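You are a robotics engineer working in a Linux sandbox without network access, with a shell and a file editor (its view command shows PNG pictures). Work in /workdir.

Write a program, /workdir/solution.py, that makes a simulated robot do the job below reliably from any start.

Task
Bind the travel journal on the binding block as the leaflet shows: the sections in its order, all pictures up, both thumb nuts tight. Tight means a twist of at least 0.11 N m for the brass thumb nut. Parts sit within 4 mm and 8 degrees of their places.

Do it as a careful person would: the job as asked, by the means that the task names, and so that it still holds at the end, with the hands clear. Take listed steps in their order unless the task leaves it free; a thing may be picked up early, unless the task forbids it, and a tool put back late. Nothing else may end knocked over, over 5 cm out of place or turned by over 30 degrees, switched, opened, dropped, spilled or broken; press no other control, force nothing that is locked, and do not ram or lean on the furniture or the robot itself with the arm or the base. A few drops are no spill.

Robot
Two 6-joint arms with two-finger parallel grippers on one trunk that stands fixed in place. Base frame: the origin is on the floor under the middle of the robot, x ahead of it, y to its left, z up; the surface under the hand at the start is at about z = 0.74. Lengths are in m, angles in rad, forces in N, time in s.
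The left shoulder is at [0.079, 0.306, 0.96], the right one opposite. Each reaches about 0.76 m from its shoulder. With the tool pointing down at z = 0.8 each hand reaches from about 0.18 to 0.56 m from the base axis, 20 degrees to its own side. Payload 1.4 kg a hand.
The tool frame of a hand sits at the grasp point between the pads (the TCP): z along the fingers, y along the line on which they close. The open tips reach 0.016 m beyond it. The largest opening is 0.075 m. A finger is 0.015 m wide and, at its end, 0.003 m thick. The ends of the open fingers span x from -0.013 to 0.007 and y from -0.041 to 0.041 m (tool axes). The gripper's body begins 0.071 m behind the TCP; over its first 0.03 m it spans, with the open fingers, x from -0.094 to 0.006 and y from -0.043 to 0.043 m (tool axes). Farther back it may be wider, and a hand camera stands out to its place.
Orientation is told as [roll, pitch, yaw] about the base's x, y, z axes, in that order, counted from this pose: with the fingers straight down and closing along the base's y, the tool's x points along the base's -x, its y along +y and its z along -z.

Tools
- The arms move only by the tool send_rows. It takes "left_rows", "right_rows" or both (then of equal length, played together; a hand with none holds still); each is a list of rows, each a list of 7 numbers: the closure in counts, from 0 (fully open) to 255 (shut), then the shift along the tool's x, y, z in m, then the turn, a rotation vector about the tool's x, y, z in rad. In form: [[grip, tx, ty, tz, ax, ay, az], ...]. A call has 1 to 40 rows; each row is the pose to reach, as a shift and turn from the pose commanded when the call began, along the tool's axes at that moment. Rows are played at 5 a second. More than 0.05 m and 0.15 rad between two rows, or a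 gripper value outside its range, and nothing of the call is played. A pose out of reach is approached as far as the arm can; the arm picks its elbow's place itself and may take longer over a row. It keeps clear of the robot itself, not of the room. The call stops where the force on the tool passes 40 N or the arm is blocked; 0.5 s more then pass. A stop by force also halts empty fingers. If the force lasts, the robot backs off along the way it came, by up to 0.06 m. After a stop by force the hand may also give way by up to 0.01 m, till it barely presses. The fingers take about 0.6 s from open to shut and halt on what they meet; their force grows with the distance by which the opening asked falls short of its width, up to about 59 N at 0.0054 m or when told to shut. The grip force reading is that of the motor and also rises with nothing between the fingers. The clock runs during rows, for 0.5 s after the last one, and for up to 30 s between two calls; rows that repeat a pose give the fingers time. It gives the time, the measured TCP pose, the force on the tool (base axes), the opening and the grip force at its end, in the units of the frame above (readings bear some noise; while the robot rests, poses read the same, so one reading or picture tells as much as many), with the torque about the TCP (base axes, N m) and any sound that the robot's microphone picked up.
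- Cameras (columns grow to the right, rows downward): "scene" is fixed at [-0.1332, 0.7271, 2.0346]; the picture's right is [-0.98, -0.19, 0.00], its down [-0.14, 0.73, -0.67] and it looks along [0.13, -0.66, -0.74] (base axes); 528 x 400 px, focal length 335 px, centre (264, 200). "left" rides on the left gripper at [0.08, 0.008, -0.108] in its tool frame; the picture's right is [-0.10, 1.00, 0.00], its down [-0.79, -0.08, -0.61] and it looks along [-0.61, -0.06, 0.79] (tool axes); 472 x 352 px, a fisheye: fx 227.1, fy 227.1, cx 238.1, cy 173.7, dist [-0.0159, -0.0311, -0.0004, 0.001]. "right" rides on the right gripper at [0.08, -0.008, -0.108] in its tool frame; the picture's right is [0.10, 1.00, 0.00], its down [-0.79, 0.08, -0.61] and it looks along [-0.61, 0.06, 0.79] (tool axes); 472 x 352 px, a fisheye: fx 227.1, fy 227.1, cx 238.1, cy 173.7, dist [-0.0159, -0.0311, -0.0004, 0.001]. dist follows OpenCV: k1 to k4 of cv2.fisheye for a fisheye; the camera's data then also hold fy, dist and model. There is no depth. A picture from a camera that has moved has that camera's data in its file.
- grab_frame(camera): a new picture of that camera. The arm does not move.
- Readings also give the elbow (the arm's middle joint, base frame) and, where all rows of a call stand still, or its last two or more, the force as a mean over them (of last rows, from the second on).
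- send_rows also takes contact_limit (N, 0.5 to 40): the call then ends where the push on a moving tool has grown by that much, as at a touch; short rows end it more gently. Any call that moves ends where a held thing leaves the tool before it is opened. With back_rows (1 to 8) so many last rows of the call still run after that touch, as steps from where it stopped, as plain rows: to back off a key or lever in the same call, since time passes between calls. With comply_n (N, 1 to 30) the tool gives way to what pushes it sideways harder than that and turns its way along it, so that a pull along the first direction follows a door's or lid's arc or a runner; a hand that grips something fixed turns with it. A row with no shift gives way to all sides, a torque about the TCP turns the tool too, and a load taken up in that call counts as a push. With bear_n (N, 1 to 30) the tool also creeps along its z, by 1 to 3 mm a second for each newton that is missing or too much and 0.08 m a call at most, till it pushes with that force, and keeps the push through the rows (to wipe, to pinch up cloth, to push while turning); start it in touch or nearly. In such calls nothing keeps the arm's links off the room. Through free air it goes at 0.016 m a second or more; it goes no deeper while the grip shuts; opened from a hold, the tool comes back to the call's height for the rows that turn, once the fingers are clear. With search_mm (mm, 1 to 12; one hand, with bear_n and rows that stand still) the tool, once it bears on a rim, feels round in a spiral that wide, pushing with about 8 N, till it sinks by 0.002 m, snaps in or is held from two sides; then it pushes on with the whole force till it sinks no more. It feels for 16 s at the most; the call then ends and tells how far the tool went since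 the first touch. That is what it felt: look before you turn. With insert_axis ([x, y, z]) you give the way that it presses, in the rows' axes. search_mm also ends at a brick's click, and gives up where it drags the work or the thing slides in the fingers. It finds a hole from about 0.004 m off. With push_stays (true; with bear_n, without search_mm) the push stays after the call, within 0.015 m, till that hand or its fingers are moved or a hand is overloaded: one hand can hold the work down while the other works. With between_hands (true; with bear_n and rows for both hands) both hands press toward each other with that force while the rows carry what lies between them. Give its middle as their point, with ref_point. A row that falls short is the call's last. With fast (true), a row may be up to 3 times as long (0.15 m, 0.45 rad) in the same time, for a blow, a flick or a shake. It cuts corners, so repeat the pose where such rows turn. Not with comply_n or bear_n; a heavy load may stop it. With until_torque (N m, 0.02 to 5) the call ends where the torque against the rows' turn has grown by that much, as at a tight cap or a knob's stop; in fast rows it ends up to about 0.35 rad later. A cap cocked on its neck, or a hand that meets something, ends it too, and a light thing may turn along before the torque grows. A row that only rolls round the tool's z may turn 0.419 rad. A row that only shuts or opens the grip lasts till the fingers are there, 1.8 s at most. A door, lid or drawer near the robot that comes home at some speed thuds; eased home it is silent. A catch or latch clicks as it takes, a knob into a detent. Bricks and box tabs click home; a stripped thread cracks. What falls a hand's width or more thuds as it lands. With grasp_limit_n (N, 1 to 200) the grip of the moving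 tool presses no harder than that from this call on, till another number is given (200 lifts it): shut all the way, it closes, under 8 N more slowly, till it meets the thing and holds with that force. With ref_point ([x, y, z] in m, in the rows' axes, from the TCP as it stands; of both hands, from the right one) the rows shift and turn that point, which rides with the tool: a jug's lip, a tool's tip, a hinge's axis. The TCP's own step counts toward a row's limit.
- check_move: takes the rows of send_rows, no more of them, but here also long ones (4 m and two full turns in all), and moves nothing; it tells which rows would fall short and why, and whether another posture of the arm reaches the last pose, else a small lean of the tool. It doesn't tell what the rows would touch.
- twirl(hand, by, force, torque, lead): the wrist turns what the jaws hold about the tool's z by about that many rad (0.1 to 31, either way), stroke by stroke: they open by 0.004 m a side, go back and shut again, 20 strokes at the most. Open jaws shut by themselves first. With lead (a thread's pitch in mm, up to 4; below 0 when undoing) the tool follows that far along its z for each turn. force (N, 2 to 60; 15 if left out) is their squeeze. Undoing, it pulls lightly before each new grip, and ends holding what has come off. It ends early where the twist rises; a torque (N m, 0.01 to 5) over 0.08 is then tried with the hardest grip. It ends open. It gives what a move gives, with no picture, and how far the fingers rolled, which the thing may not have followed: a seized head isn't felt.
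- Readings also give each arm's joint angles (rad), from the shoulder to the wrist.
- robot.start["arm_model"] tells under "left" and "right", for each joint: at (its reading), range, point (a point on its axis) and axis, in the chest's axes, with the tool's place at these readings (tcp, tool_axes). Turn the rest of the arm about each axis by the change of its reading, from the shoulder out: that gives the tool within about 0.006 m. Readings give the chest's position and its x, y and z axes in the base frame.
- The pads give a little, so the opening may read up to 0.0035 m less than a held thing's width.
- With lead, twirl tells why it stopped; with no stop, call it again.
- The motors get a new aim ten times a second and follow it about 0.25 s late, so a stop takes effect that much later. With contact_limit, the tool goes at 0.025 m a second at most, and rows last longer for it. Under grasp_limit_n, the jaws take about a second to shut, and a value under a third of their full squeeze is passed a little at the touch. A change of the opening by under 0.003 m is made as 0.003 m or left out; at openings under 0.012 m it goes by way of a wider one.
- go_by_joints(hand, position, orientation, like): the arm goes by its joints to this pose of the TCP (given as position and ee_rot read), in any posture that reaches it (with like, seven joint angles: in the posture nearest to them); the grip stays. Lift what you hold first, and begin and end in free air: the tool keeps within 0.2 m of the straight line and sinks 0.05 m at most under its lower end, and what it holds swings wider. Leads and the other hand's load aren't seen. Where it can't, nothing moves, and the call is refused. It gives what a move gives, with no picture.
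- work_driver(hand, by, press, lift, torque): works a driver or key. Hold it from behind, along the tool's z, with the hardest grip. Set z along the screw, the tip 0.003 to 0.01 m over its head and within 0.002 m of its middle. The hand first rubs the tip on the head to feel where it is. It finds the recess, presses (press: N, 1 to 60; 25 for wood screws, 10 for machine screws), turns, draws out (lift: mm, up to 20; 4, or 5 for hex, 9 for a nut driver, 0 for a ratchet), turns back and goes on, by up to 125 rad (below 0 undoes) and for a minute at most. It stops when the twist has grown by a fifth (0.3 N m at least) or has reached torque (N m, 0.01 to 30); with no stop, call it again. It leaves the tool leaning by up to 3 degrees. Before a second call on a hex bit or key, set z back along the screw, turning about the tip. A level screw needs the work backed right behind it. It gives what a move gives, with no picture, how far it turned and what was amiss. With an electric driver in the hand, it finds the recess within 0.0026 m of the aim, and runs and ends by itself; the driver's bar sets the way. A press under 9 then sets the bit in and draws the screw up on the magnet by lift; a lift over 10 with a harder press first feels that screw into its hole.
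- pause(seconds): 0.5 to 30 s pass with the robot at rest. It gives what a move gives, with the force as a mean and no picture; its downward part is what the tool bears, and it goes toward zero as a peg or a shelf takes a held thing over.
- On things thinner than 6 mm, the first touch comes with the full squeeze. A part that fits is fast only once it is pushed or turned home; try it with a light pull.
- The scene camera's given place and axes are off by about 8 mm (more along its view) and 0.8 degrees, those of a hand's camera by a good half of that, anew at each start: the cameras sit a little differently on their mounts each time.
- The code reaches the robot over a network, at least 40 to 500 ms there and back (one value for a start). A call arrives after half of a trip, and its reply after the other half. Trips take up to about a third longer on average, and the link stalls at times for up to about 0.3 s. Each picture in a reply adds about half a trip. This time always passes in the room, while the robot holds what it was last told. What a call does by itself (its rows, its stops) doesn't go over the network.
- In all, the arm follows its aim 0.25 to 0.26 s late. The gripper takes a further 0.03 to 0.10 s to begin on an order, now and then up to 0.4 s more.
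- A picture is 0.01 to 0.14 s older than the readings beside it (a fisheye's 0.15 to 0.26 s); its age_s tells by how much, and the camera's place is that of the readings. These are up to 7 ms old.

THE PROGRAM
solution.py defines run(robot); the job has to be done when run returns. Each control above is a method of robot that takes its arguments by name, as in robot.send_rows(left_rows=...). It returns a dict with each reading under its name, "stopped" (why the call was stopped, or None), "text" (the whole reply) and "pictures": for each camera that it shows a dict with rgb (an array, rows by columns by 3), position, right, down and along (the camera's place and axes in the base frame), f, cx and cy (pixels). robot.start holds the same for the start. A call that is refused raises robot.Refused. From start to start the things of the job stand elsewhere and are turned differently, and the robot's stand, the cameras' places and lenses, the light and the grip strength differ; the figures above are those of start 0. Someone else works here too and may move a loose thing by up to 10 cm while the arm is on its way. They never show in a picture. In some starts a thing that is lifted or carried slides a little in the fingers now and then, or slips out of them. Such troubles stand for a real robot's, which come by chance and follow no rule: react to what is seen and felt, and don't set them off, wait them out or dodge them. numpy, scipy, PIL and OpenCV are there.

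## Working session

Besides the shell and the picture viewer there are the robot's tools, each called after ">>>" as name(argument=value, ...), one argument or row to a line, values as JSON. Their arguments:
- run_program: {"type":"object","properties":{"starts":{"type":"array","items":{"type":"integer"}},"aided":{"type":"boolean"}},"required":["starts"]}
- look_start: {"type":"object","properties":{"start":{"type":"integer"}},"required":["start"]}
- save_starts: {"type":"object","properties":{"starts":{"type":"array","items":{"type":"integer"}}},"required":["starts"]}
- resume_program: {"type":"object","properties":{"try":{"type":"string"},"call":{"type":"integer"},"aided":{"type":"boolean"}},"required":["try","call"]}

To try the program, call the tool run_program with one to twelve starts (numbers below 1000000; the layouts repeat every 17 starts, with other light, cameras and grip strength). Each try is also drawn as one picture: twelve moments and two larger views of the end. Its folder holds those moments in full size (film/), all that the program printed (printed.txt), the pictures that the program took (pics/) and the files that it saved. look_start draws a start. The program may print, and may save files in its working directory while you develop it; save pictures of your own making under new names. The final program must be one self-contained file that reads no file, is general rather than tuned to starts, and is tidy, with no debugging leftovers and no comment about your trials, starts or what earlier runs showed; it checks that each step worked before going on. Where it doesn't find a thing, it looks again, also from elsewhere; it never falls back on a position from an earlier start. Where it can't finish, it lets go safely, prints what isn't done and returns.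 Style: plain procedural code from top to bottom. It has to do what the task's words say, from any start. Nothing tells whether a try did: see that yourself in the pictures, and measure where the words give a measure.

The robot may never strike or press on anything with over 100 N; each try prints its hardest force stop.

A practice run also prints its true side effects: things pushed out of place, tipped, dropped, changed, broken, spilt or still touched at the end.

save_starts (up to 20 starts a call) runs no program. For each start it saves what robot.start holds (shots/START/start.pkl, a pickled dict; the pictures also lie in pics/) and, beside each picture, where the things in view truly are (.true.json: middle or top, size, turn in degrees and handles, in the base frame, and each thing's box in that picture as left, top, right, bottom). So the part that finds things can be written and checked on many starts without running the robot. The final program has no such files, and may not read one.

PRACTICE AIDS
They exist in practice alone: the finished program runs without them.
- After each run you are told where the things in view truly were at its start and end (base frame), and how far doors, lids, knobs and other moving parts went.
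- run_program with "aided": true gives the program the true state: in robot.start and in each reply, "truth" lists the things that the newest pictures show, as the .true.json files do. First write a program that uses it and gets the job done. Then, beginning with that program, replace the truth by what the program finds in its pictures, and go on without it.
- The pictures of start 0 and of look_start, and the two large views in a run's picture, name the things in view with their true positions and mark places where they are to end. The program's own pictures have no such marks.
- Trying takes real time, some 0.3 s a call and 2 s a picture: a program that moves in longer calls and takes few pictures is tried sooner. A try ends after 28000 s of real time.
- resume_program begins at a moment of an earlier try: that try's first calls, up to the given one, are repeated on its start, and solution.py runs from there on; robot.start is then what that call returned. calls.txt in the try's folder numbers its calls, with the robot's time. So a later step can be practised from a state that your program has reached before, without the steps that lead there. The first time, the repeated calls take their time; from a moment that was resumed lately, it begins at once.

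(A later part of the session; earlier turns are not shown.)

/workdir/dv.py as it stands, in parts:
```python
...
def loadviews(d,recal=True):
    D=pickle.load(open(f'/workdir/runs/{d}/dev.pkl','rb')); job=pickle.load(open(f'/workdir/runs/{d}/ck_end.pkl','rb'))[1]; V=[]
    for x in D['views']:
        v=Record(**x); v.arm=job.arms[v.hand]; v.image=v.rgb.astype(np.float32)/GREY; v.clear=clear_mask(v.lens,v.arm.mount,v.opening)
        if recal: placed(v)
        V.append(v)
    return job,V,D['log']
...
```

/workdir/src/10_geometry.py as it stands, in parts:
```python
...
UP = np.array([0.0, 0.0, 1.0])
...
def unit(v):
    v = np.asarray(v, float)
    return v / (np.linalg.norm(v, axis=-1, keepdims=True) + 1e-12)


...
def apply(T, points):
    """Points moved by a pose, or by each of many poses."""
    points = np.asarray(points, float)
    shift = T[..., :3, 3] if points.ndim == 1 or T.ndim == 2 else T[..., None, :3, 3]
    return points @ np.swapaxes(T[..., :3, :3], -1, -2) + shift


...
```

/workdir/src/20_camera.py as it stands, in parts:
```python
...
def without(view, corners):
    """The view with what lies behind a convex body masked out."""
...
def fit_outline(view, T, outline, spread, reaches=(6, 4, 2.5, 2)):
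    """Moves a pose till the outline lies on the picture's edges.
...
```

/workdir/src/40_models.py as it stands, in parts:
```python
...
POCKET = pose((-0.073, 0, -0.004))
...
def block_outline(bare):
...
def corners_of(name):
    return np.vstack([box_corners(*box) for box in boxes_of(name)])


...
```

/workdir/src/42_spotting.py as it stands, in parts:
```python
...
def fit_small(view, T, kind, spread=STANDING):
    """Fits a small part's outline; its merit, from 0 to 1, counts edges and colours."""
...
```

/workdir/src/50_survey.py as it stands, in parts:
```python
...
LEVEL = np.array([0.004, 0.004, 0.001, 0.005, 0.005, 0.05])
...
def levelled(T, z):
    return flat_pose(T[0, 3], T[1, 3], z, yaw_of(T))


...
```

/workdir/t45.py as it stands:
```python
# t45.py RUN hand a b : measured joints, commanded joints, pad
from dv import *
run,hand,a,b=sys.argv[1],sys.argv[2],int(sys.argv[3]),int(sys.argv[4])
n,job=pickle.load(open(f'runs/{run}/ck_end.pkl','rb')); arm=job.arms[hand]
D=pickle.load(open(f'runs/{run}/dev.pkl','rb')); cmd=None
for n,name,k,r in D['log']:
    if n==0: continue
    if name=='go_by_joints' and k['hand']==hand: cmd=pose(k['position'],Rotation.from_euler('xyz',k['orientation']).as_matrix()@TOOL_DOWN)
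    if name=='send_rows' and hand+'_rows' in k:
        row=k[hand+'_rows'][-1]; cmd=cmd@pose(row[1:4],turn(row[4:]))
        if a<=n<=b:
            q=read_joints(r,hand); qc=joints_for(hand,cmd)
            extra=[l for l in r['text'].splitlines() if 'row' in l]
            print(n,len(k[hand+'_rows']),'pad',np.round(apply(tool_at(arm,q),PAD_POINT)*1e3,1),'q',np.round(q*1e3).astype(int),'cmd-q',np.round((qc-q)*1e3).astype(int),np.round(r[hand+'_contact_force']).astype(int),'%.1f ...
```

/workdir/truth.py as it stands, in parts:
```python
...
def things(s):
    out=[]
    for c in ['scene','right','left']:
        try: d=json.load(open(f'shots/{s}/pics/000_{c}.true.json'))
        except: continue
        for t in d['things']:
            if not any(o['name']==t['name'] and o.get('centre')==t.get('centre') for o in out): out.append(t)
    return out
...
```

View /workdir/v/a.png

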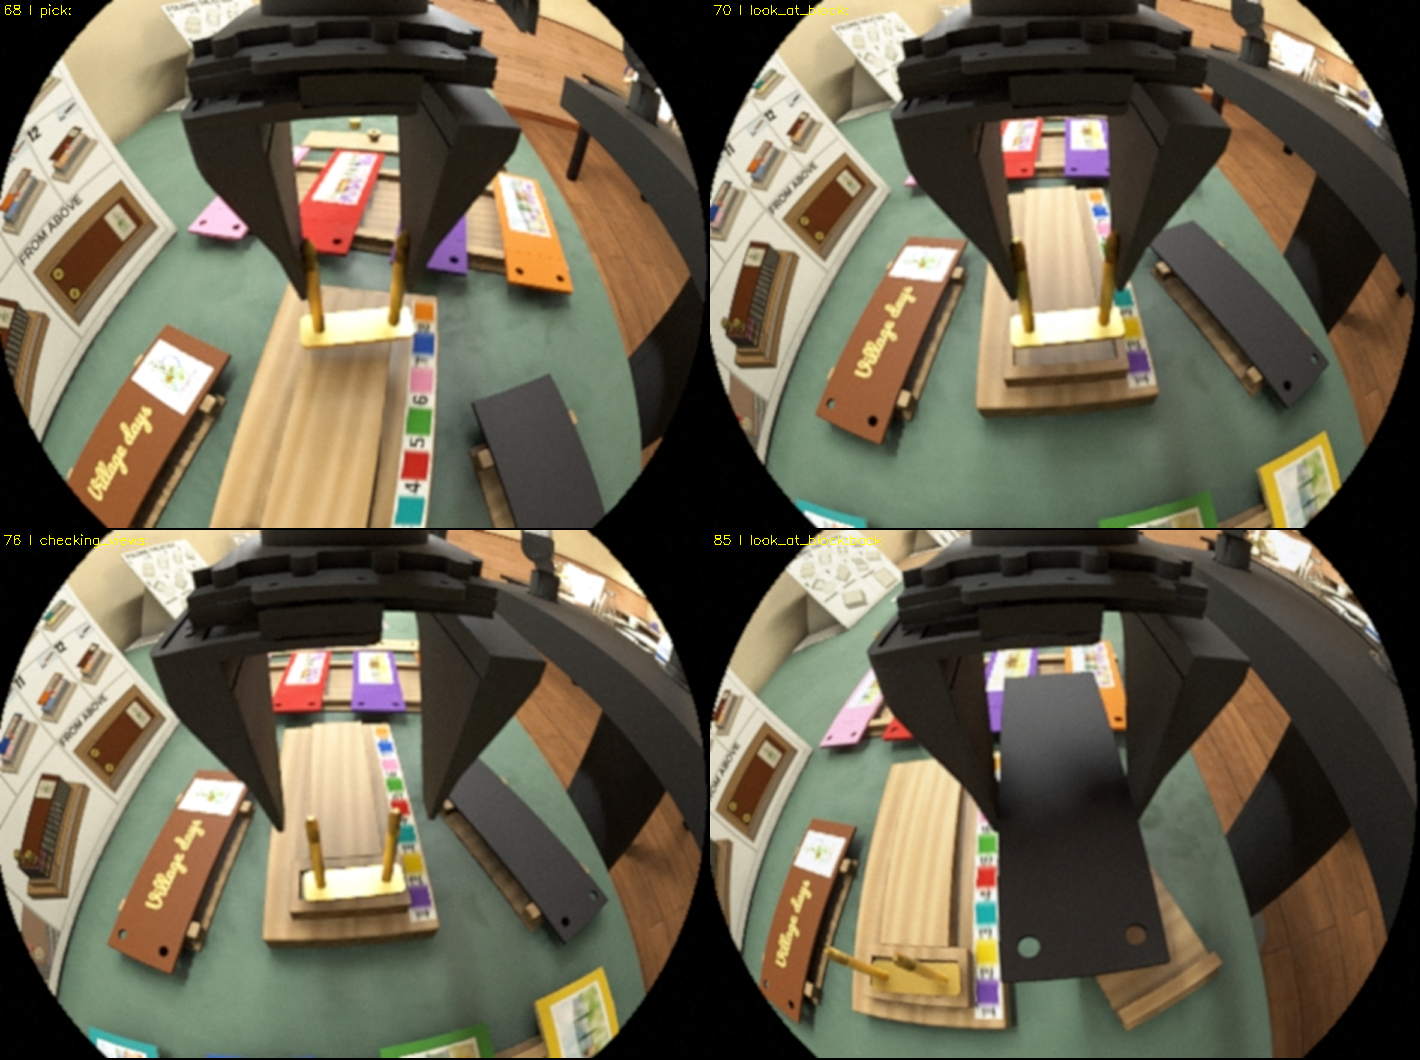

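```bash
cd /workdir && python t45.py 033_start5 left 66 94 | cut -c1-120; python t45.py 033_start5 right 66 94 | cut -c1-120; awk '$1>=64 && $1<=95' runs/033_start5/trace.txt | grep -v "too_high\|fit_outline" | cut -c1-120; python - <<'E'
from dv import *
job,V,log=loadviews('033_start5',False)
for v in V:
    if 60<v.n<98: print(v.n,v.tag,[(t['name'][:9],t['centre'],t['yaw'],t['tilt']) for t in v.truth or [] if ('bar' in t['name'] or 'block' in t['name']) and 'centre' in t])
E
```

```text
67 9 pad [362.8  84.8 813.7] q [-632  552 1752  792 1693  867] cmd-q [ 2 21  3 -4  0 -6] [ 0 -1  1] 41.0 
68 3 pad [362.7  85.  813.9] q [-632  550 1754  791 1692  867] cmd-q [  0  -1  -4  -5 -16   0] [ 0 -1 -1] 41.0 
69 3 pad [364.1  85.1 814.1] q [-634  550 1754  787 1683  867] cmd-q [  2  -3  -2  -4 -11   0] [1 0 0] 41.0 
70 10 pad [362.8  86.  810.2] q [-634  562 1752  789 1683  867] cmd-q [ 0 36  0 -2  0  0] [-1  1  5] 41.0 
71 9 pad [362.4  87.5 809.9] q [-634  562 1754  791 1678  869] cmd-q [  0  36  10  19 -28  -2] [-1 -1  6] 41.0 
72 13 pad [362.4  85.2 810.2] q [-634  565 1747  794 1688  867] cmd-q [  0  33   5 -29  31   2] [0 1 6] 41.0 
73 12 pad [363.2  86.9 810.3] q [-634  565 1747  796 1678  869] cmd-q [  0  33  17  19 -22  -2] [0 0 5] 41.0 
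74 13 pad [362.2  86.3 809.4] q [-632  567 1747  796 1688  867] cmd-q [ -2  31  17 -25  37   2] [0 0 7] 41.0 
75 15 pad [363.3  86.8 809.9] q [-634  565 1749  792 1678  867] cmd-q [  2  33  15  12 -33   0] [ 1 -1  6] 41.0 
76 13 pad [363.1  85.2 810.2] q [-634  565 1747  792 1686  867] cmd-q [  0  33  17 -32  27   0] [0 1 6] 41.0 
77 13 pad [363.3  87.6 809.7] q [-634  567 1747  791 1669  833] cmd-q [  0  31  17  15 -21  -6] [-1 -1  5] 41.0 
78 13 pad [362.6  85.3 809.5] q [-634  567 1747  789 1683  841] cmd-q [  0  31  17 -27  33   5] [0 0 6] 41.0 
79 16 pad [364.   86.3 809.9] q [-635  565 1749  792 1679  890] cmd-q [  1  33  15  21 -26  20] [-1 -2  7] 41.0 
80 13 pad [363.4  84.2 809.4] q [-635  567 1747  792 1692  899] cmd-q [  0  31  17 -23  30  11] [0 0 6] 41.0 
81 12 pad [363.3  85.9 809.6] q [-637  567 1747  792 1676  869] cmd-q [  2  31  17  28 -16 -10] [ 0 -1  5] 41.0 
82 13 pad [362.4  84.4 809.5] q [-637  567 1747  791 1685  866] cmd-q [  0  31  17 -16  44  -8] [0 0 6] 41.0 
83 16 pad [363.2  85.8 809.3] q [-639  567 1749  789 1672  867] cmd-q [  2  31  15  11 -32  -1] [-1 -1  6] 41.0 
84 13 pad [363.8  85.5 809.5] q [-632  567 1747  789 1686  866] cmd-q [  8  31  17 -34  23   1] [1 0 7] 41.0 
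86 21 pad [364.2  84.7 825.7] q [-632  545 1710  855 1692  887] cmd-q [  0  13  15 -14   9   6] [0 0 0] 41.0 
88 9 pad [362.4  83.6 812.1] q [-637  557 1751  792 1692  887] cmd-q [-9 12  6 -9  0  0] [0 0 0] 41.0 
89 3 pad [363.3  82.9 812. ] q [-634  557 1751  789 1700  897] cmd-q [-3 -3 -2 -9  7  2] [ 1  0 -1] 41.0 
90 9 pad [363.7  82.8 806.3] q [-635  574 1749  780 1697  897] cmd-q [ 1 24  0  9  3  0] [-1  1  2] 41.0 
91 20 pad [363.1  82.8 806.3] q [-635  574 1749  782 1699  897] cmd-q [ 0 24 -2 20 14  0] [0 1 2] 41.0 
92 4 pad [361.7  84.3 805.6] q [-634  576 1749  789 1699  897] cmd-q [-1 -5 -2 -7  0  0] [1 1 0] 59.0 
93 8 pad [361.7  83.8 836.3] q [-635  525 1695  894 1699  897] cmd-q [  1 -23 -15   9   0   0] [ 0  0 -1] 59.0 
  64    171   see_held  -> 0.000847
  64    171   pick -> True
  66    180  see_held  -> 0.0004309
  66    180  see block 0.12 -> <364.5 13.4 769.6 y-89.0 l0.0>
  66    180  look_at_block  -> (,<364.5 13.4 769.6 y-89.0 l0.0>)
  69    185  settle  -> 0.8811
  84    233  rub_in  -> False
  85    233  see_held  -> 0.002615
  87    238  see_held  -> 0.0002999
  87    238  see block 0.12 -> <364.7 12.5 770.1 y-89.2 l0.0>
  87    238  look_at_block  -> (,<364.7 12.5 770.1 y-89.2 l0.0>)
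  89    243  settle  -> 0.8162
  91    250  rub_in  -> True
  93    254  bar_is_seated L
  94    254   see block -> <365.1 11.3 771.1 y-88.9 l0.0>
  94    254   fit_small  -> fit s0.94 v1.00 m0.94 <364.2 84.5 767.3 y-89.2 l1.1>
  94    254   bar_is_seated -> True
  94    254 ## checkpoint 1
  94    254 lay_plate back
  94    254  plan_move  -> L c0.2 p[-18.   0.   0.] t12 r0 y-0
  94    254  pick back L c0.2 p[-18.   0.   0.] t12 r0 y-0
64 pick: [('binding b', [0.366, 0.013, 0.755], -89.0, 0), ('brass pos', [0.363, 0.013, 0.817], 2.0, 1)]
66 look_at_block: [('binding b', [0.366, 0.013, 0.755], -89.0, 0), ('brass pos', [0.363, 0.085, 0.815], -89.0, 1)]
85 feel_height: [('binding b', [0.366, 0.013, 0.755], -89.0, 0), ('brass pos', [0.364, 0.087, 0.8], -88.0, 4)]
87 look_at_block: [('binding b', [0.366, 0.013, 0.755], -89.0, 0), ('brass pos', [0.364, 0.086, 0.816], -89.0, 4)]
94 checking_views: [('binding b', [0.366, 0.013, 0.755], -89.0, 0), ('brass pos', [0.364, 0.086, 0.796], -90.0, 0)]
97 pick:back [('binding b', [0.366, 0.013, 0.755], -89.0, 0), ('brass pos', [0.364, 0.086, 0.796], -90.0, 0)]
```

```bash
cd /workdir; grep -l "search_mm" *.py old/* 2>/dev/null | head; cat src/55_grasps.py | sed -n 1,150p
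```

```text
x_bar.py


# ---------------------------------------------------------------- choosing a grasp

PAD_POINT = np.array([-0.001, 0, 0.0105])
GRIP_FORCE = {"plate": 25, "bar": 25, "washer": 15, "nut": 15}


def grasp(point, yaw, tilt, roll, width, cost=0.0, lowest=None, spare=0.013):
    """A tool pose in an upright frame with the pads' ends round a point; the higher fingertip may be set to a height."""
    R = hand_turn(yaw, tilt, roll)
    T = pose(point - R @ PAD_POINT, R)
    if lowest is not None:
        tips = [apply(T, [(0.005, y, TIP_DEPTH), (-0.0058, y, TIP_DEPTH)])[:, 2].min() for y in (width / 2, -width / 2)]
        T = shifted(T, UP * (lowest - max(tips)))
    return Record(T=T, point=np.array(point, float), width=width, gap=min(width + spare, FULL_OPENING), cost=cost, tilt=tilt)


def plate_grasps(name):
    """Grasps across the plate's width, by its long edges; the shallow ones are for a plate on a flat top."""
    grasps = []
    for yaw in (0, np.pi):
        for u in (-0.073, -0.033, -0.018, 0, 0.018, 0.033, 0.073):
            for tilt in np.radians((-33, -24, -12, 0, 12, 24, 33, 39)):
                cost = abs(u + 0.015) * 8 + 0.6 * abs(tilt) + (0.7 if yaw else 0) + (abs(u) > 0.05)
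                grasps.append(grasp((u, 0, 0), yaw, tilt, 0, 2 * PLATE_HALF[1], cost + 3 + 3 * abs(tilt), 0.0005 - thickness(name)))
                for roll in np.radians((0, -3, 3, -6, 6, -9, 9, -12, 12)):
                    lowest = -thickness(name) - 0.002 - 0.002 * abs(np.sin(tilt)) + 0.01 * abs(roll)
                    grasps.append(grasp((u, 0, 0), yaw, tilt, roll, 2 * PLATE_HALF[1], cost + 9 * abs(roll), lowest))
    return grasps


def bar_grasps():
    """Grasps across both posts of the standing bar, or by one of them."""
    tilts = np.radians(np.arange(-32, 57, 8))
    both = [grasp((0, 0, 0.04), yaw, tilt, roll, 2 * (POST_Y + POST_RADIUS), abs(tilt - 0.15) + 9 * abs(roll), spare=0.018)
            for yaw in (0, np.pi) for tilt in tilts for roll in (0, -0.08, 0.08)]
    return both + [grasp((0, y, 0.04), yaw, tilt, 0, 2 * POST_RADIUS, 2 + abs(tilt), spare=0.016)
                   for y in (POST_Y, -POST_Y) for yaw in np.arange(12) * np.pi / 6 for tilt in tilts]


def ring_grasps(radius, lowest):
    """Grasps across a standing nut or washer."""
    return [grasp((0, 0, 0), yaw, tilt, roll, 2 * radius, 1.5 * abs(tilt) + 9 * abs(roll), lowest)
            for yaw in np.arange(24) * np.pi / 12 for tilt in np.radians((-20, -10, 0, 10, 20, 30, 37, 43, 48))
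            for roll in ((0, -0.15, 0.15) if tilt > 0.6 else (0,))]


def lying_grasps(name, T):
    """Grasps along the level y axis of a bar or nut that lies on its side; round one post or a nut, they may roll far."""
    floor = TABLE_Z + T[2, 3] - table_height(T, kind_of(name))
    slight, rolls = (0, -0.07, 0.07), np.radians((0, -10, 10, -20, 20, -30, 30))
    holds = [((0, 0, 0), 2 * NUT_RADIUS, 0, rolls[:5])]
    if name == "bar":
        holds = [((0, 0, 0.028), 2 * (POST_Y + POST_RADIUS), 0, slight), ((0, 0, BAR_THICKNESS / 2), 2 * BAR_HALF[1], 0.3, slight)]
        holds += [((0, y, 0.028), 2 * POST_RADIUS, 2, rolls) for y in (POST_Y, -POST_Y)]
    grasps = []
    for point, width, cost, rolls in holds:
        on_posts = point[2] > BAR_THICKNESS
        for side, tilt, roll in product((np.pi / 2, -np.pi / 2), np.radians(np.arange(-35, 51, 5)), rolls):
            g = grasp(apply(T, point), np.arctan2(T[1, 1], T[0, 1]) + side, tilt, roll, width, cost + 4 * abs(roll))
            fingers = hand_points(g.gap)[:2 * len(FINGER_HULL)]
            lowest = floor + (0.004 if name == "bar" and not on_posts else 0.0008)
            g.T, g.point = inverse(T) @ shifted(g.T, UP * (lowest - apply(g.T, fingers)[:, 2].min())), np.array(point, float)
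            at_base = (np.abs(apply(g.T, fingers)[:, ::2] - (0, BAR_THICKNESS / 2)) < (BAR_HALF[0] + 0.004, 0.007)).all(1).any()
            if apply(inverse(g.T), point)[2] < TIP_DEPTH - 0.002 and not (on_posts and at_base):
                grasps.append(g)
    return grasps


def is_lying(T):
    return abs(T[2, 2]) < 0.7


def grasps_for(name, T):
    kind = kind_of(name)
    if kind == "plate":
        return plate_grasps(name)
    if is_lying(T):
        return lying_grasps(name, T)
    if kind == "washer":
        on_peg = abs(T[2, 3] - PEG_Z - WASHER_HEIGHT / 2) < 0.001
        return ring_grasps(WASHER_RADIUS, -0.006 if on_peg else 0.0003 - WASHER_HEIGHT / 2)
    return bar_grasps() if kind == "bar" else ring_grasps(NUT_RADIUS, -0.0045)


def strain(arm, poses, rise, gap=FULL_OPENING):
    """What it costs the arm to be at these poses and a little above them; infinite where it cannot."""
    joints, room = room_at(arm, np.array([shifted(poses, UP * z) for z in (0, rise)]), gap)
    room, bend = room.min(0), joints[..., 2].min(0) - JOINT_LOW[2]
    across = np.maximum(-SIDE[arm.hand] * joints[0, ..., 0] - 0.85, 0)
    return np.where(room < 0, np.inf, 0.6 * np.exp(-np.abs(bend) / 0.25) + 0.5 * np.exp(-np.abs(room) / 0.1) + 12 * across)


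def doubts(job, name, T, grasps):
    """What speaks against each grasp: that it failed before, or that the hand comes low over unknown things."""
    poses = T @ np.array([g.T for g in grasps])
    costs = np.zeros(len(grasps))
    for failed in job.failed_grasps:
        near = np.linalg.norm(poses[:, :3, 3] - failed[:3, 3], axis=1) < 0.012
        costs += 1.5 * near * (np.abs(poses[:, :3, 1] @ failed[:3, 1]) > 0.85) * (poses[:, :3, 2] @ failed[:3, 2] > 0.97)
    if name not in PAINTS and T[2, 3] < table_height(T, kind_of(name)) + 0.003:
        points = apply(poses, hand_points(grasps[0].gap))
        local, corners = apply(inverse(T), points), corners_of(name)
        own = ((local > corners.min(0) - 0.003) & (local < corners.max(0) + 0.003)).all(-1)
        costs += np.minimum(0.1 * ((points[..., 2] < TABLE_Z + 0.021) & ~own & ~is_bare(job, points)).sum(1), 1.5)
    return costs


def arrival_costs(arm, grasps, goals, rise):
    """What it costs the arm to be at each goal with each grasp."""
    poses = np.array([goal.T for goal in goals]) @ np.array([[g.T] for g in grasps])
    slants = np.array([[max(abs(g.tilt) - 0.3, 0)] for g in grasps]) * [goal.slant_cost for goal in goals]
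    return strain(arm, poses, rise) + slants + [goal.cost for goal in goals]


def plan_move(job, name, T, grasps, goals, rise, arms=None):
    """The cheapest arm, grasp and goal that take a thing from pose T (None if it is held) to one of the goals, or None."""
    if not goals or not grasps:
        return None
    arms = arms or list(job.arms.values())
    holds = np.array([g.T for g in grasps])
    own_costs = np.array([g.cost for g in grasps]) + (0 if T is None else doubts(job, name, T, grasps))
    costs = np.full((len(arms), len(grasps), len(goals)), np.inf)
    for k, arm in enumerate(arms):
        first = own_costs + (0 if T is None else strain(arm, T @ holds, 0.015))
        able = np.flatnonzero(np.isfinite(first))
        if len(able):
            costs[k, able] = first[able, None] + arrival_costs(arm, [grasps[i] for i in able], goals, rise)
    boxes, fitting, tests = obstacles(job, [name]), {}, 0
    first_boxes = obstacles(job) if name == "bar" else boxes
    for index in np.argsort(costs, axis=None)[:np.isfinite(costs).sum()]:
        k, i, j = np.unravel_index(index, costs.shape)
        if i not in fitting:
            fitting[i] = T is None or hand_fits(first_boxes, T @ holds[i], grasps[i].gap)
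        tests += fitting[i]
        if fitting[i] and hand_fits(boxes, goals[j].T @ holds[i], grasps[i].gap):
            return Record(arm=arms[k], grasp=grasps[i], goal=goals[j], cost=costs[k, i, j])
        if tests > 3000:
            break
    return None


def cost_of(plan):
    return plan.cost if plan else np.inf


def goal_at(T, cost=0.0, slant_cost=0.0, floor=None):
    """A pose to bring a thing to; floor is the height of what it is put down on, if it is a stop on the way."""
    return Record(T=T, cost=cost, slant_cost=slant_cost, floor=floor)
```

```bash
cd /workdir && cat > t55.py <<'E'
from dv import *
import glob
for d in sorted(glob.glob('runs/03[123]_*')):
    d=d[5:]
    try: job,V,log=loadviews(d,False)
    except Exception as e: continue
    for v in V:
        if v.tag in('checking_views:','bar_is_seated:'):
            B0=v.things['block']
            fit=fit_outline(without(v,apply(B0@POCKET,corners_of('bar'))),B0,block_outline(True),LEVEL,(5,3,2,2))
            seat=levelled(fit.T,fit.T[2,3])@POCKET
            f=fit_small(v,seat,'bar',(0.002, 0.002, 0.001, 0.05, 0.05, 0.04))
            ray=unit(seat[:3,3]-v.T[:3,3]); out=[]
            for p in ((0,0,0.004),(0,0,0.05)):
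                e=apply(f.T,p)-apply(seat,p); ray=unit(apply(seat,p)-v.T[:3,3]); side=unit(np.cross(ray,UP)); up=np.cross(side,ray)
                out+=[e@side*1e3,e@up*1e3,e@ray*1e3]
            print(d,v.n,'s%.2f'%f.support,np.round(out,1),'roll %.3f %.3f'%(f.T[2,1],f.T[2,0]),'view %.0f'%np.degrees(np.arccos(-unit(seat[:3,3]-v.T[:3,3])[2])),[(t['centre'][2],t['tilt']) for t in v.truth or [] if 'bar' in t['name'] and 'centre' in t])
E
python t55.py
```

```text
033_start12 76 s0.90 [ 2.7  0.  -2.2  2.2 -1.3 -3.4] roll -0.015 0.043 view 30 [(0.8, 0)]
033_start13 82 s0.86 [-0.1 -0.1  1.8 -0.2 -1.9  0.4] roll -0.007 0.043 view 34 [(0.796, 0)]
033_start15 107 s0.88 [ 0.  -0.3  0.  -0.2 -0.6 -0.3] roll -0.005 0.008 view 34 [(0.796, 0)]
033_start5 94 s0.93 [-0.5 -0.1 -0.4 -1.  -0.6 -0.8] roll -0.015 0.012 view 30 [(0.796, 0)]
033_start7 80 s0.86 [-0.1 -0.   1.1 -0.5 -1.8 -0.4] roll -0.015 0.046 view 34 [(0.796, 0)]
033_start8 76 s0.89 [-0.1 -0.2 -0.3 -0.5 -0.4 -0.6] roll -0.008 0.008 view 28 [(0.796, 0)]
```

```bash
cd /workdir && sed -n 1,175p src/20_camera.py
```

```text
# ---------------------------------------------------------------- hand cameras

GREY = 110.0


def make_lens(picture):
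    return Record(f=picture["f"], centre=np.array([picture["cx"], picture["cy"]]),
                  k=np.asarray(picture["dist"], float), size=picture["rgb"].shape[1::-1])


def balanced(image, gains):
    """The picture with each colour scaled; what is burnt out stays so."""
    return (image * gains ** (1 - (image * GREY / 255) ** 4)).astype(np.float32)


def distortion(lens, angle):
    a2 = angle * angle
    return 1 + a2 * (lens.k[0] + a2 * (lens.k[1] + a2 * (lens.k[2] + a2 * lens.k[3])))


def pixels_of(lens, points):
    """Pixels of points given in the camera's frame."""
    r = np.hypot(points[..., 0], points[..., 1]) + 1e-12
    angle = np.minimum(np.arctan2(r, points[..., 2]), 1.45)
    return points[..., :2] * (lens.f * angle * distortion(lens, angle) / r)[..., None] + lens.centre


def rays_of(lens, pixels):
    """Unit rays, in the camera's frame, through pixels."""
    x = (np.asarray(pixels, float) - lens.centre) / lens.f
    r = np.linalg.norm(x, axis=-1) + 1e-12
    angle = r.copy()
    for _ in range(10):
        angle = np.minimum(r / distortion(lens, angle), 1.45)
    return np.concatenate([x * (np.sin(angle) / r)[..., None], np.cos(angle)[..., None]], -1)


def project(view, points):
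    return pixels_of(view.lens, (np.asarray(points, float) - view.T[:3, 3]) @ view.T[:3, :3])


def on_plane(view, pixels, z):
    """Where the rays through pixels meet the level plane at height z."""
    rays = rays_of(view.lens, pixels) @ view.T[:3, :3].T
    return view.T[:3, 3] + rays * ((z - view.T[2, 3]) / np.minimum(rays[..., 2], -1e-3))[..., None]


def sample(image, pixels):
    """Interpolated image values; the result has the pixels' shape."""
    flat = np.asarray(pixels, np.float32).reshape(-1, 2)
    count = len(flat)
    padded = np.zeros((-(-max(count, 1) // 1024) * 1024, 2), np.float32)
    padded[:count] = flat
    values = cv2.remap(image, padded.reshape(-1, 1024, 2), None, cv2.INTER_LINEAR)
    return values.reshape((-1,) + image.shape[2:])[:count].reshape(np.shape(pixels)[:-1] + image.shape[2:])


# One finger's outline as its camera sees it, in tool axes from the pad's face: back, tip, inner edge.
FINGER_OUTLINE = 1e-3 * np.array([(6.3, 17.6, -37.9), (5.75, 7.4, -12.4), (5.4, 2.55, 15.9), (4.55, 0.3, 16.0),
                                  (-5.8, 0.3, 16.65), (-17.9, 0.1, 2.0), (-51.3, 2.3, -35.2)])
FINGER_ROOT = 1e-3 * np.array([(-70, 3, -58), (6, 0, -66), (6, 27, -64), (6, 24, -50)])
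TIP_DEPTH = 0.016
GRIPPER_FRONT = 1e-3 * np.array([(6, y, -60) for y in np.linspace(-64, 64, 9)])


def clear_mask(lens, mount, opening):
    """Pixels that show the room: inside the lens's circle and not hidden by the gripper."""
    width, height = lens.size
    columns, rows = np.meshgrid(np.arange(width), np.arange(height))
    inside = np.hypot(columns - lens.centre[0], rows - lens.centre[1]) < 0.98 * width / 2
    inside &= (rows > 1) & (columns > 1) & (columns < width - 2)
    hidden = np.zeros((height, width), np.uint8)
    to_camera = inverse(mount)
    for sign in (1, -1):
        corners = (np.vstack([FINGER_OUTLINE, FINGER_ROOT]) + (0, opening / 2, 0)) * (1, sign, 1)
        ring = np.vstack([np.linspace(a, b, 5) for a, b in zip(corners, np.roll(corners, -1, 0))])
        cv2.fillPoly(hidden, [np.round(pixels_of(lens, apply(to_camera, ring))).astype(np.int32)], 1)
    front = pixels_of(lens, apply(to_camera, GRIPPER_FRONT))
    body = np.vstack([front, (front[-1, 0], height), (front[0, 0], height)])
    cv2.fillPoly(hidden, [np.round(body).astype(np.int32)], 1)
    hidden = cv2.dilate(hidden, cv2.getStructuringElement(cv2.MORPH_ELLIPSE, (5, 5)))
    return (inside & (hidden == 0)).astype(np.float32)


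def without(view, corners):
    """The view with what lies behind a convex body masked out."""
    corners = np.asarray(corners, float)
    between = np.vstack([corners * t + corners[:, None].reshape(-1, 1, 3) * (1 - t) for t in (0, 0.25, 0.5)])
    pixels = np.round(project(view, between.reshape(-1, 3))).astype(np.int32)
    hidden = np.zeros(view.clear.shape, np.uint8)
    cv2.fillConvexPoly(hidden, cv2.convexHull(pixels), 1)
    masked = Record(**vars(view))
    masked.clear = view.clear * (cv2.dilate(hidden, np.ones((5, 5), np.uint8)) == 0)
    return masked


# ---------------------------------------------------------------- fitting outlines to edges

def line_edge(a, b, outward, like, spacing=0.004, sigma=0.35):
    """Sample points of a straight edge; like() rates the colour expected on its inner side."""
    a, b = np.array(a, float), np.array(b, float)
    count = max(2, int(round(np.linalg.norm(b - a) / spacing)))
    points = a + ((np.arange(count) + 0.5) / count)[:, None] * (b - a)
    return Record(points=points, tangents=np.tile(unit(b - a), (count, 1)),
                  outward=np.tile(unit(outward), (count, 1)), like=like, sigma=sigma)


def arc_edge(centre, radius, angles, sense, like, sigma=0.35):
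    """Sample points of a circle about z; sense is 1 for a disc's rim and -1 for a hole's."""
    radial = np.stack([np.cos(angles), np.sin(angles), np.zeros(len(angles))], 1)
    return Record(points=np.array(centre, float) + radius * radial, tangents=np.cross(UP, radial),
                  outward=sense * radial, like=like, sigma=sigma)


def find_edges(view, T, edges, reach):
    """Searches across each modelled edge point for the picture's edge."""
    sizes = [len(e.points) for e in edges]
    local = np.vstack([e.points for e in edges])
    points = apply(T, local)
    at = project(view, points)
    along = unit(project(view, points + 1e-4 * np.vstack([e.tangents for e in edges]) @ T[:3, :3].T) - at)
    out = project(view, points + 1e-4 * np.vstack([e.outward for e in edges]) @ T[:3, :3].T) - at
    normal = along[:, ::-1] * (-1, 1)
    normal = normal * np.where((normal * out).sum(1) < 0, -1, 1)[:, None]
    steps = np.arange(-np.ceil(reach) - 2.5, np.ceil(reach) + 2.6, 0.5)
    grid = at[:, None] + steps[None, :, None] * normal[:, None]
    profile = sum(sample(view.image, grid + k * along[:, None]) for k in (-0.8, 0, 0.8)) / 3
    strength = np.linalg.norm(profile[:, 4:] - profile[:, :-4], axis=2)[:, 2:-2]
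    likeness = np.vstack([e.like(p) for e, p in zip(edges, np.split(profile, np.cumsum(sizes)[:-1]))])
    clear = sample(view.clear, grid) > 0.99
    offsets = steps[5:-5]
    before, peak, after = strength[:, :-2], strength[:, 1:-1], strength[:, 2:]
    inner, outer = likeness[:, 1:-9], likeness[:, 9:-1]
    score = np.sqrt(peak) * inner * (1.15 - np.minimum(outer / (inner + 1e-3), 1))
    score *= (peak >= before) & (peak > after) & (peak > 0.07) & clear[:, 3:-7] & clear[:, 7:-3]
    score *= (inner > 0.15) * np.exp(-0.5 * (offsets / (0.8 * reach)) ** 2)
    rows, best = np.arange(len(at)), score.argmax(1)
    a, b, c = before[rows, best], peak[rows, best], after[rows, best]
    shift = offsets[best] + 0.25 * (a - c) / np.minimum(a - 2 * b + c, -1e-6)
    middle = len(steps) // 2
    visible = clear[:, middle - 3:middle + 4].all(1)
    found = visible & (score[rows, best] > 0)
    sigma = np.repeat([e.sigma for e in edges], sizes) * np.hypot(1, 0.2 / np.maximum(b, 1e-3))
    return Record(local=local[found], pixels=(at + shift[:, None] * normal)[found], normal=normal[found],
                  sigma=sigma[found], visible=int(visible.sum()), total=len(at),
                  edge=np.repeat(np.arange(len(edges)), sizes)[found])


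def edge_errors(view, T, found):
    """Pixel errors of the found edge points, and how they change as the pose is nudged."""
    points = apply(T, found.local)
    at = project(view, points)
    slope = np.stack([((project(view, points + 1e-5 * e) - at) * found.normal).sum(1) / 1e-5 for e in np.eye(3)], 1)
    return ((found.pixels - at) * found.normal).sum(1), np.hstack([slope, np.cross(points - T[:3, 3], slope)])


def fit_outline(view, T, outline, spread, reaches=(6, 4, 2.5, 2)):
    """Moves a pose till the outline lies on the picture's edges.

    outline(eye) gives the edges for a camera at eye in the thing's frame; spread holds how far
    the pose may be off (six standard deviations, or their covariance).
    """
    spread = np.asarray(spread, float)
    prior = np.zeros((7, 7))
    prior[:6, :6] = np.diag(spread ** -2.0) if spread.ndim == 1 else np.linalg.inv(spread)
    prior[6, 6] = 0.1 ** -2
    guess, swell = T, 0.0
    for reach in reaches:
        found = find_edges(view, T, outline(apply(inverse(T), view.T[:3, 3])), reach)
        if len(found.local) < 6:
            return Record(T=guess, support=0.0, seen=found.visible / found.total, count=0, info=np.zeros((6, 6)))
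        for scale in (reach, 0.5 * reach, max(0.25 * reach, 0.6)):
            errors, slopes = edge_errors(view, T, found)
```

```bash
cd /workdir && sed -n 175,215p src/20_camera.py; grep -n "def past_things" -A32 src/50_survey.py; sed -n 150,215p src/55_grasps.py; grep -n "^def " src/10_geometry.py | tr '\n' ' '
```

```text
            errors, slopes = edge_errors(view, T, found)
            errors, slopes = errors - swell, np.c_[slopes, np.ones(len(errors))]
            weights = 1 / ((1 + (errors / scale) ** 2) ** 2 * (found.sigma ** 2 + (0.2 * scale) ** 2))
            info = slopes.T @ (slopes * weights[:, None])
            step = np.linalg.solve(info + prior, slopes.T @ (weights * errors) - prior @ np.r_[difference(T, guess), swell])
            T, swell = nudged(T, step[:6]), swell + step[6]
    good = np.abs(edge_errors(view, T, found)[0] - swell) < 0.9
    info = info[:6, :6] - np.outer(info[:6, 6], info[6, :6]) / (info[6, 6] + prior[6, 6])
    return Record(T=T, support=good.sum() / max(found.visible, 1), seen=found.visible / found.total,
                  count=int(good.sum()), info=info, found=found, good=good)


def worth(fit):
    return fit.count * fit.support ** 2


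def fit_flat(view, T, outline, spread, reaches=(8, 5, 3, 2, 2)):
    """Fits a plate or the block. Their edges run side by side, so a fit that is not good is tried from nearby too."""
    fits = [fit_outline(view, T, outline, spread, reaches)]
    for u, v in ((0, 0), (4, 0), (-4, 0), (8, 0), (-8, 0), (0, 4), (0, -4)) if fits[0].support < 0.93 else ():
        fits.append(fit_outline(view, T @ pose((u / 1000, v / 1000, 0)), outline, spread, (12, 8, 5, 3, 2, 2)))
    return max(fits, key=lambda fit: worth(fit) * (1.15 if fit is fits[0] else 1))


def like_paint(colour, dimmest=0.6, brightest=1.55, spread=0.09, sheens=(0,)):
    """Rates colours by their nearness to a paint under dimmer or brighter light, which may burn it out."""
    gains = np.geomspace(dimmest, brightest, 2 + int(np.log(brightest / dimmest) / 0.12))
    shades = np.vstack([np.hypot(gains[:, None] * colour, sheen) for sheen in sheens])
    shades = (np.minimum(shades, 255) / GREY).astype(np.float32)
    sizes = (shades ** 2).sum(1)
    scales = (spread * np.sqrt(sizes) + 0.04) ** -2

    def rate(values):
        misses = ((values ** 2).sum(-1)[..., None] - 2 * values @ shades.T + sizes) * scales
        return np.exp(-0.5 * misses.min(-1))
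    return rate


def highest(level):
    """Rates the parts of each profile by a level, from its lowest to its highest."""
    low, high = level.min(-1, keepdims=True), level.max(-1, keepdims=True)
120:def past_things(job, view, names):
121-    """The view without what these things hide; of a bar in its pocket only that shows which stands out of the stack."""
122-    for name in names:
123-        thing = job.things[name]
124-        covered = BLOCK_Z + stack_height(job) if name == "bar" and thing.on_block is not None else 0
125-        for box in boxes_of(name):
126-            corners = apply(thing.T, box_corners(*box))
127-            if corners[:, 2].max() > covered:
128-                view = without(view, np.maximum(corners, (-9, -9, covered)))
129-    return view
130-
131-
132-def small_places(job, views, kind, hidden):
133-    """Where the views show parts of this kind, apart from the hidden things."""
134-    views = [past_things(job, view, hidden) for view in views]
135-    return agreed_places([(view, fit) for view in views for fit in spot_small(view, kind)], kind)
136-
137-
138-def read_order(job, views):
139-    """The sections from the bottom up, by the numbered colours on the block."""
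140-    names, misses = list(SECTION_PAINTS), np.zeros((len(SWATCHES), len(SECTION_PAINTS)))
141-    for view in views:
142-        fit = fit_outline(view, job.things["block"].T, outline_of("block"), CLOSE, (4, 2.5, 2))
143-        for k, swatch in enumerate(SWATCHES if fit.support > 0.6 else ()):
144-            points = apply(fit.T, swatch + patch(-0.003, 0.003, -0.002, 0.002, 0.002))
145-            colour = colour_at(view, points)
146-            if colour is not None and np.linalg.norm(points[0] - view.T[:3, 3]) < 0.33:
147-                unlike = paint_misses(colour)
148-                misses[k] += [np.log1p(unlike[name]) for name in names]
149-    if (misses.sum(1) == 0).any():
150-        raise RuntimeError("the order of the sections cannot be read")
151-    return [names[k] for k in linear_sum_assignment(misses)[1]]
152-
    return Record(T=T, cost=cost, slant_cost=slant_cost, floor=floor)


def outline_points(name):
    return np.vstack([border(low[0], high[0], low[1], high[1], 0.008) + (0, 0, z)
                      for low, high in boxes_of(name) for z in np.linspace(low[2], high[2], 2 + int((high[2] - low[2]) / 0.01))])


def spare_places(job, name, T):
    """Goals where a thing can be put down to be taken anew; those between the arms come first."""
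    boxes = obstacles(job, [name], rests=False)
    empty = [rest for rest in job.rests.values() if clearance(boxes, apply(rest, patch(-0.085, 0.085, -0.028, 0.028, 0.014) + 0.002 * UP)).min() > 0.005]
    if name in PAINTS:
        return [goal_at(rest @ flat_pose(0, 0, thickness(name) + 0.001, yaw), floor=REST_Z) for rest in empty for yaw in (0, np.pi)]
    size = 0.05 if name == "bar" else 0.03
    room = cv2.distanceTransform(np.pad(job.bare > 0, 1).astype(np.uint8), cv2.DIST_L2, 5)[1:-1, 1:-1] * TABLE_CELL
    points = TABLE_POINTS[::4, ::4][(room > size)[::4, ::4]]
    points = list(points[clearance(obstacles(job, [name]), points) > size]) + [rest[:3, 3] + (TRAY_Z - REST_Z) * UP for rest in empty]
    chosen = []
    for point in sorted(points, key=lambda p: np.hypot(p[0] - 0.35, p[1]))[:600]:
        if point[0] > 0.24 and all(np.linalg.norm(point - other) > 0.05 for other in chosen):
            chosen.append(point)
    stances = [(np.eye(4), 0)]
    if is_lying(T):
        stances = [(pose(R=turn((0, lean + flip, 0))), 3 * abs(lean)) for lean in (0, -0.15, 0.15, -0.3, 0.3)
                   for flip in ((0,) if name == "bar" else (0, np.pi))] + [(pose(R=(LYING_BAR if name == "bar" else LYING_NUT)[:3, :3]), 4)]
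    goals = []
    for point in chosen[:14]:
        for stance, cost in stances:
            height = 0.005 - apply(stance, corners_of(name))[:, 2].min()
            goals += [goal_at(flat_pose(*(point + UP * height), yaw) @ stance, cost + np.hypot(point[0] - 0.35, point[1]), floor=point[2])
                      for yaw in np.arange(18) * np.pi / 9]
    return goals


def upright(T):
    """The pose that a thing takes when it is stood down from this one."""
    return levelled(T @ pose(R=turn((0, np.pi * (T[2, 2] < 0), 0))), T[2, 3])


def stops_for(job, name, stops, goals, rise):
    """The places to stop at, each with what it will cost to go on from there to one of the goals."""
    if not stops:
        return stops
    grasps = grasps_for(name, np.eye(4))
    holds, onward = np.array([g.T for g in grasps]), np.full(len(stops), 7.0)
    places, index = np.unique(np.round([upright(stop.T)[:2].ravel() for stop in stops], 2), axis=0, return_index=True, return_inverse=True)[1:]
    starts = np.array([upright(stops[k].T) for k in places])
    for arm in job.arms.values():
        ends = [g.cost for g in grasps] + arrival_costs(arm, grasps, goals, rise).min(1)
        best = np.argsort(ends)[:60]
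        onward = np.minimum(onward, (ends[best] + strain(arm, starts[:, None] @ holds[best], 0.015)).min(1)[index.ravel()])
    for stop, cost in zip(stops, onward):
        stop.cost += 1.3 + (4 if is_lying(stop.T) else cost)
    return stops


# ---------------------------------------------------------------- sliding far things nearer

FINGER_ROOM = 0.018


def borne(job, T):
    """Whether a plate's middle is well over the rails of the rests."""
    offsets = [v for u, v, _ in (apply(inverse(rest), T[:3, 3]) for rest in job.rests.values()) if abs(u) < 0.025 and abs(v) < 0.1]
    return bool(offsets) and min(offsets) < 0.02 and max(offsets) > -0.02
26:def unit(v): 31:def wrap(angle): 35:def turn(w): 40:def turn_of(R): 45:def pose(p=(0, 0, 0), R=None): 53:def flat_pose(x, y, z, yaw): 57:def yaw_of(T): 61:def inverse(T): 65:def apply(T, points): 72:def shifted(T, d): 79:def nudged(T, d): 84:def difference(A, B): 89:def between(A, B, share): 93:def distance(A, B): 98:def about(axis, angles): 107:def chain(hand, q): 126:def forward(hand, q): 130:def jacobian(hand, q): 135:def joints_for(hand, T): 153:def read_joints(reply, hand): 
```

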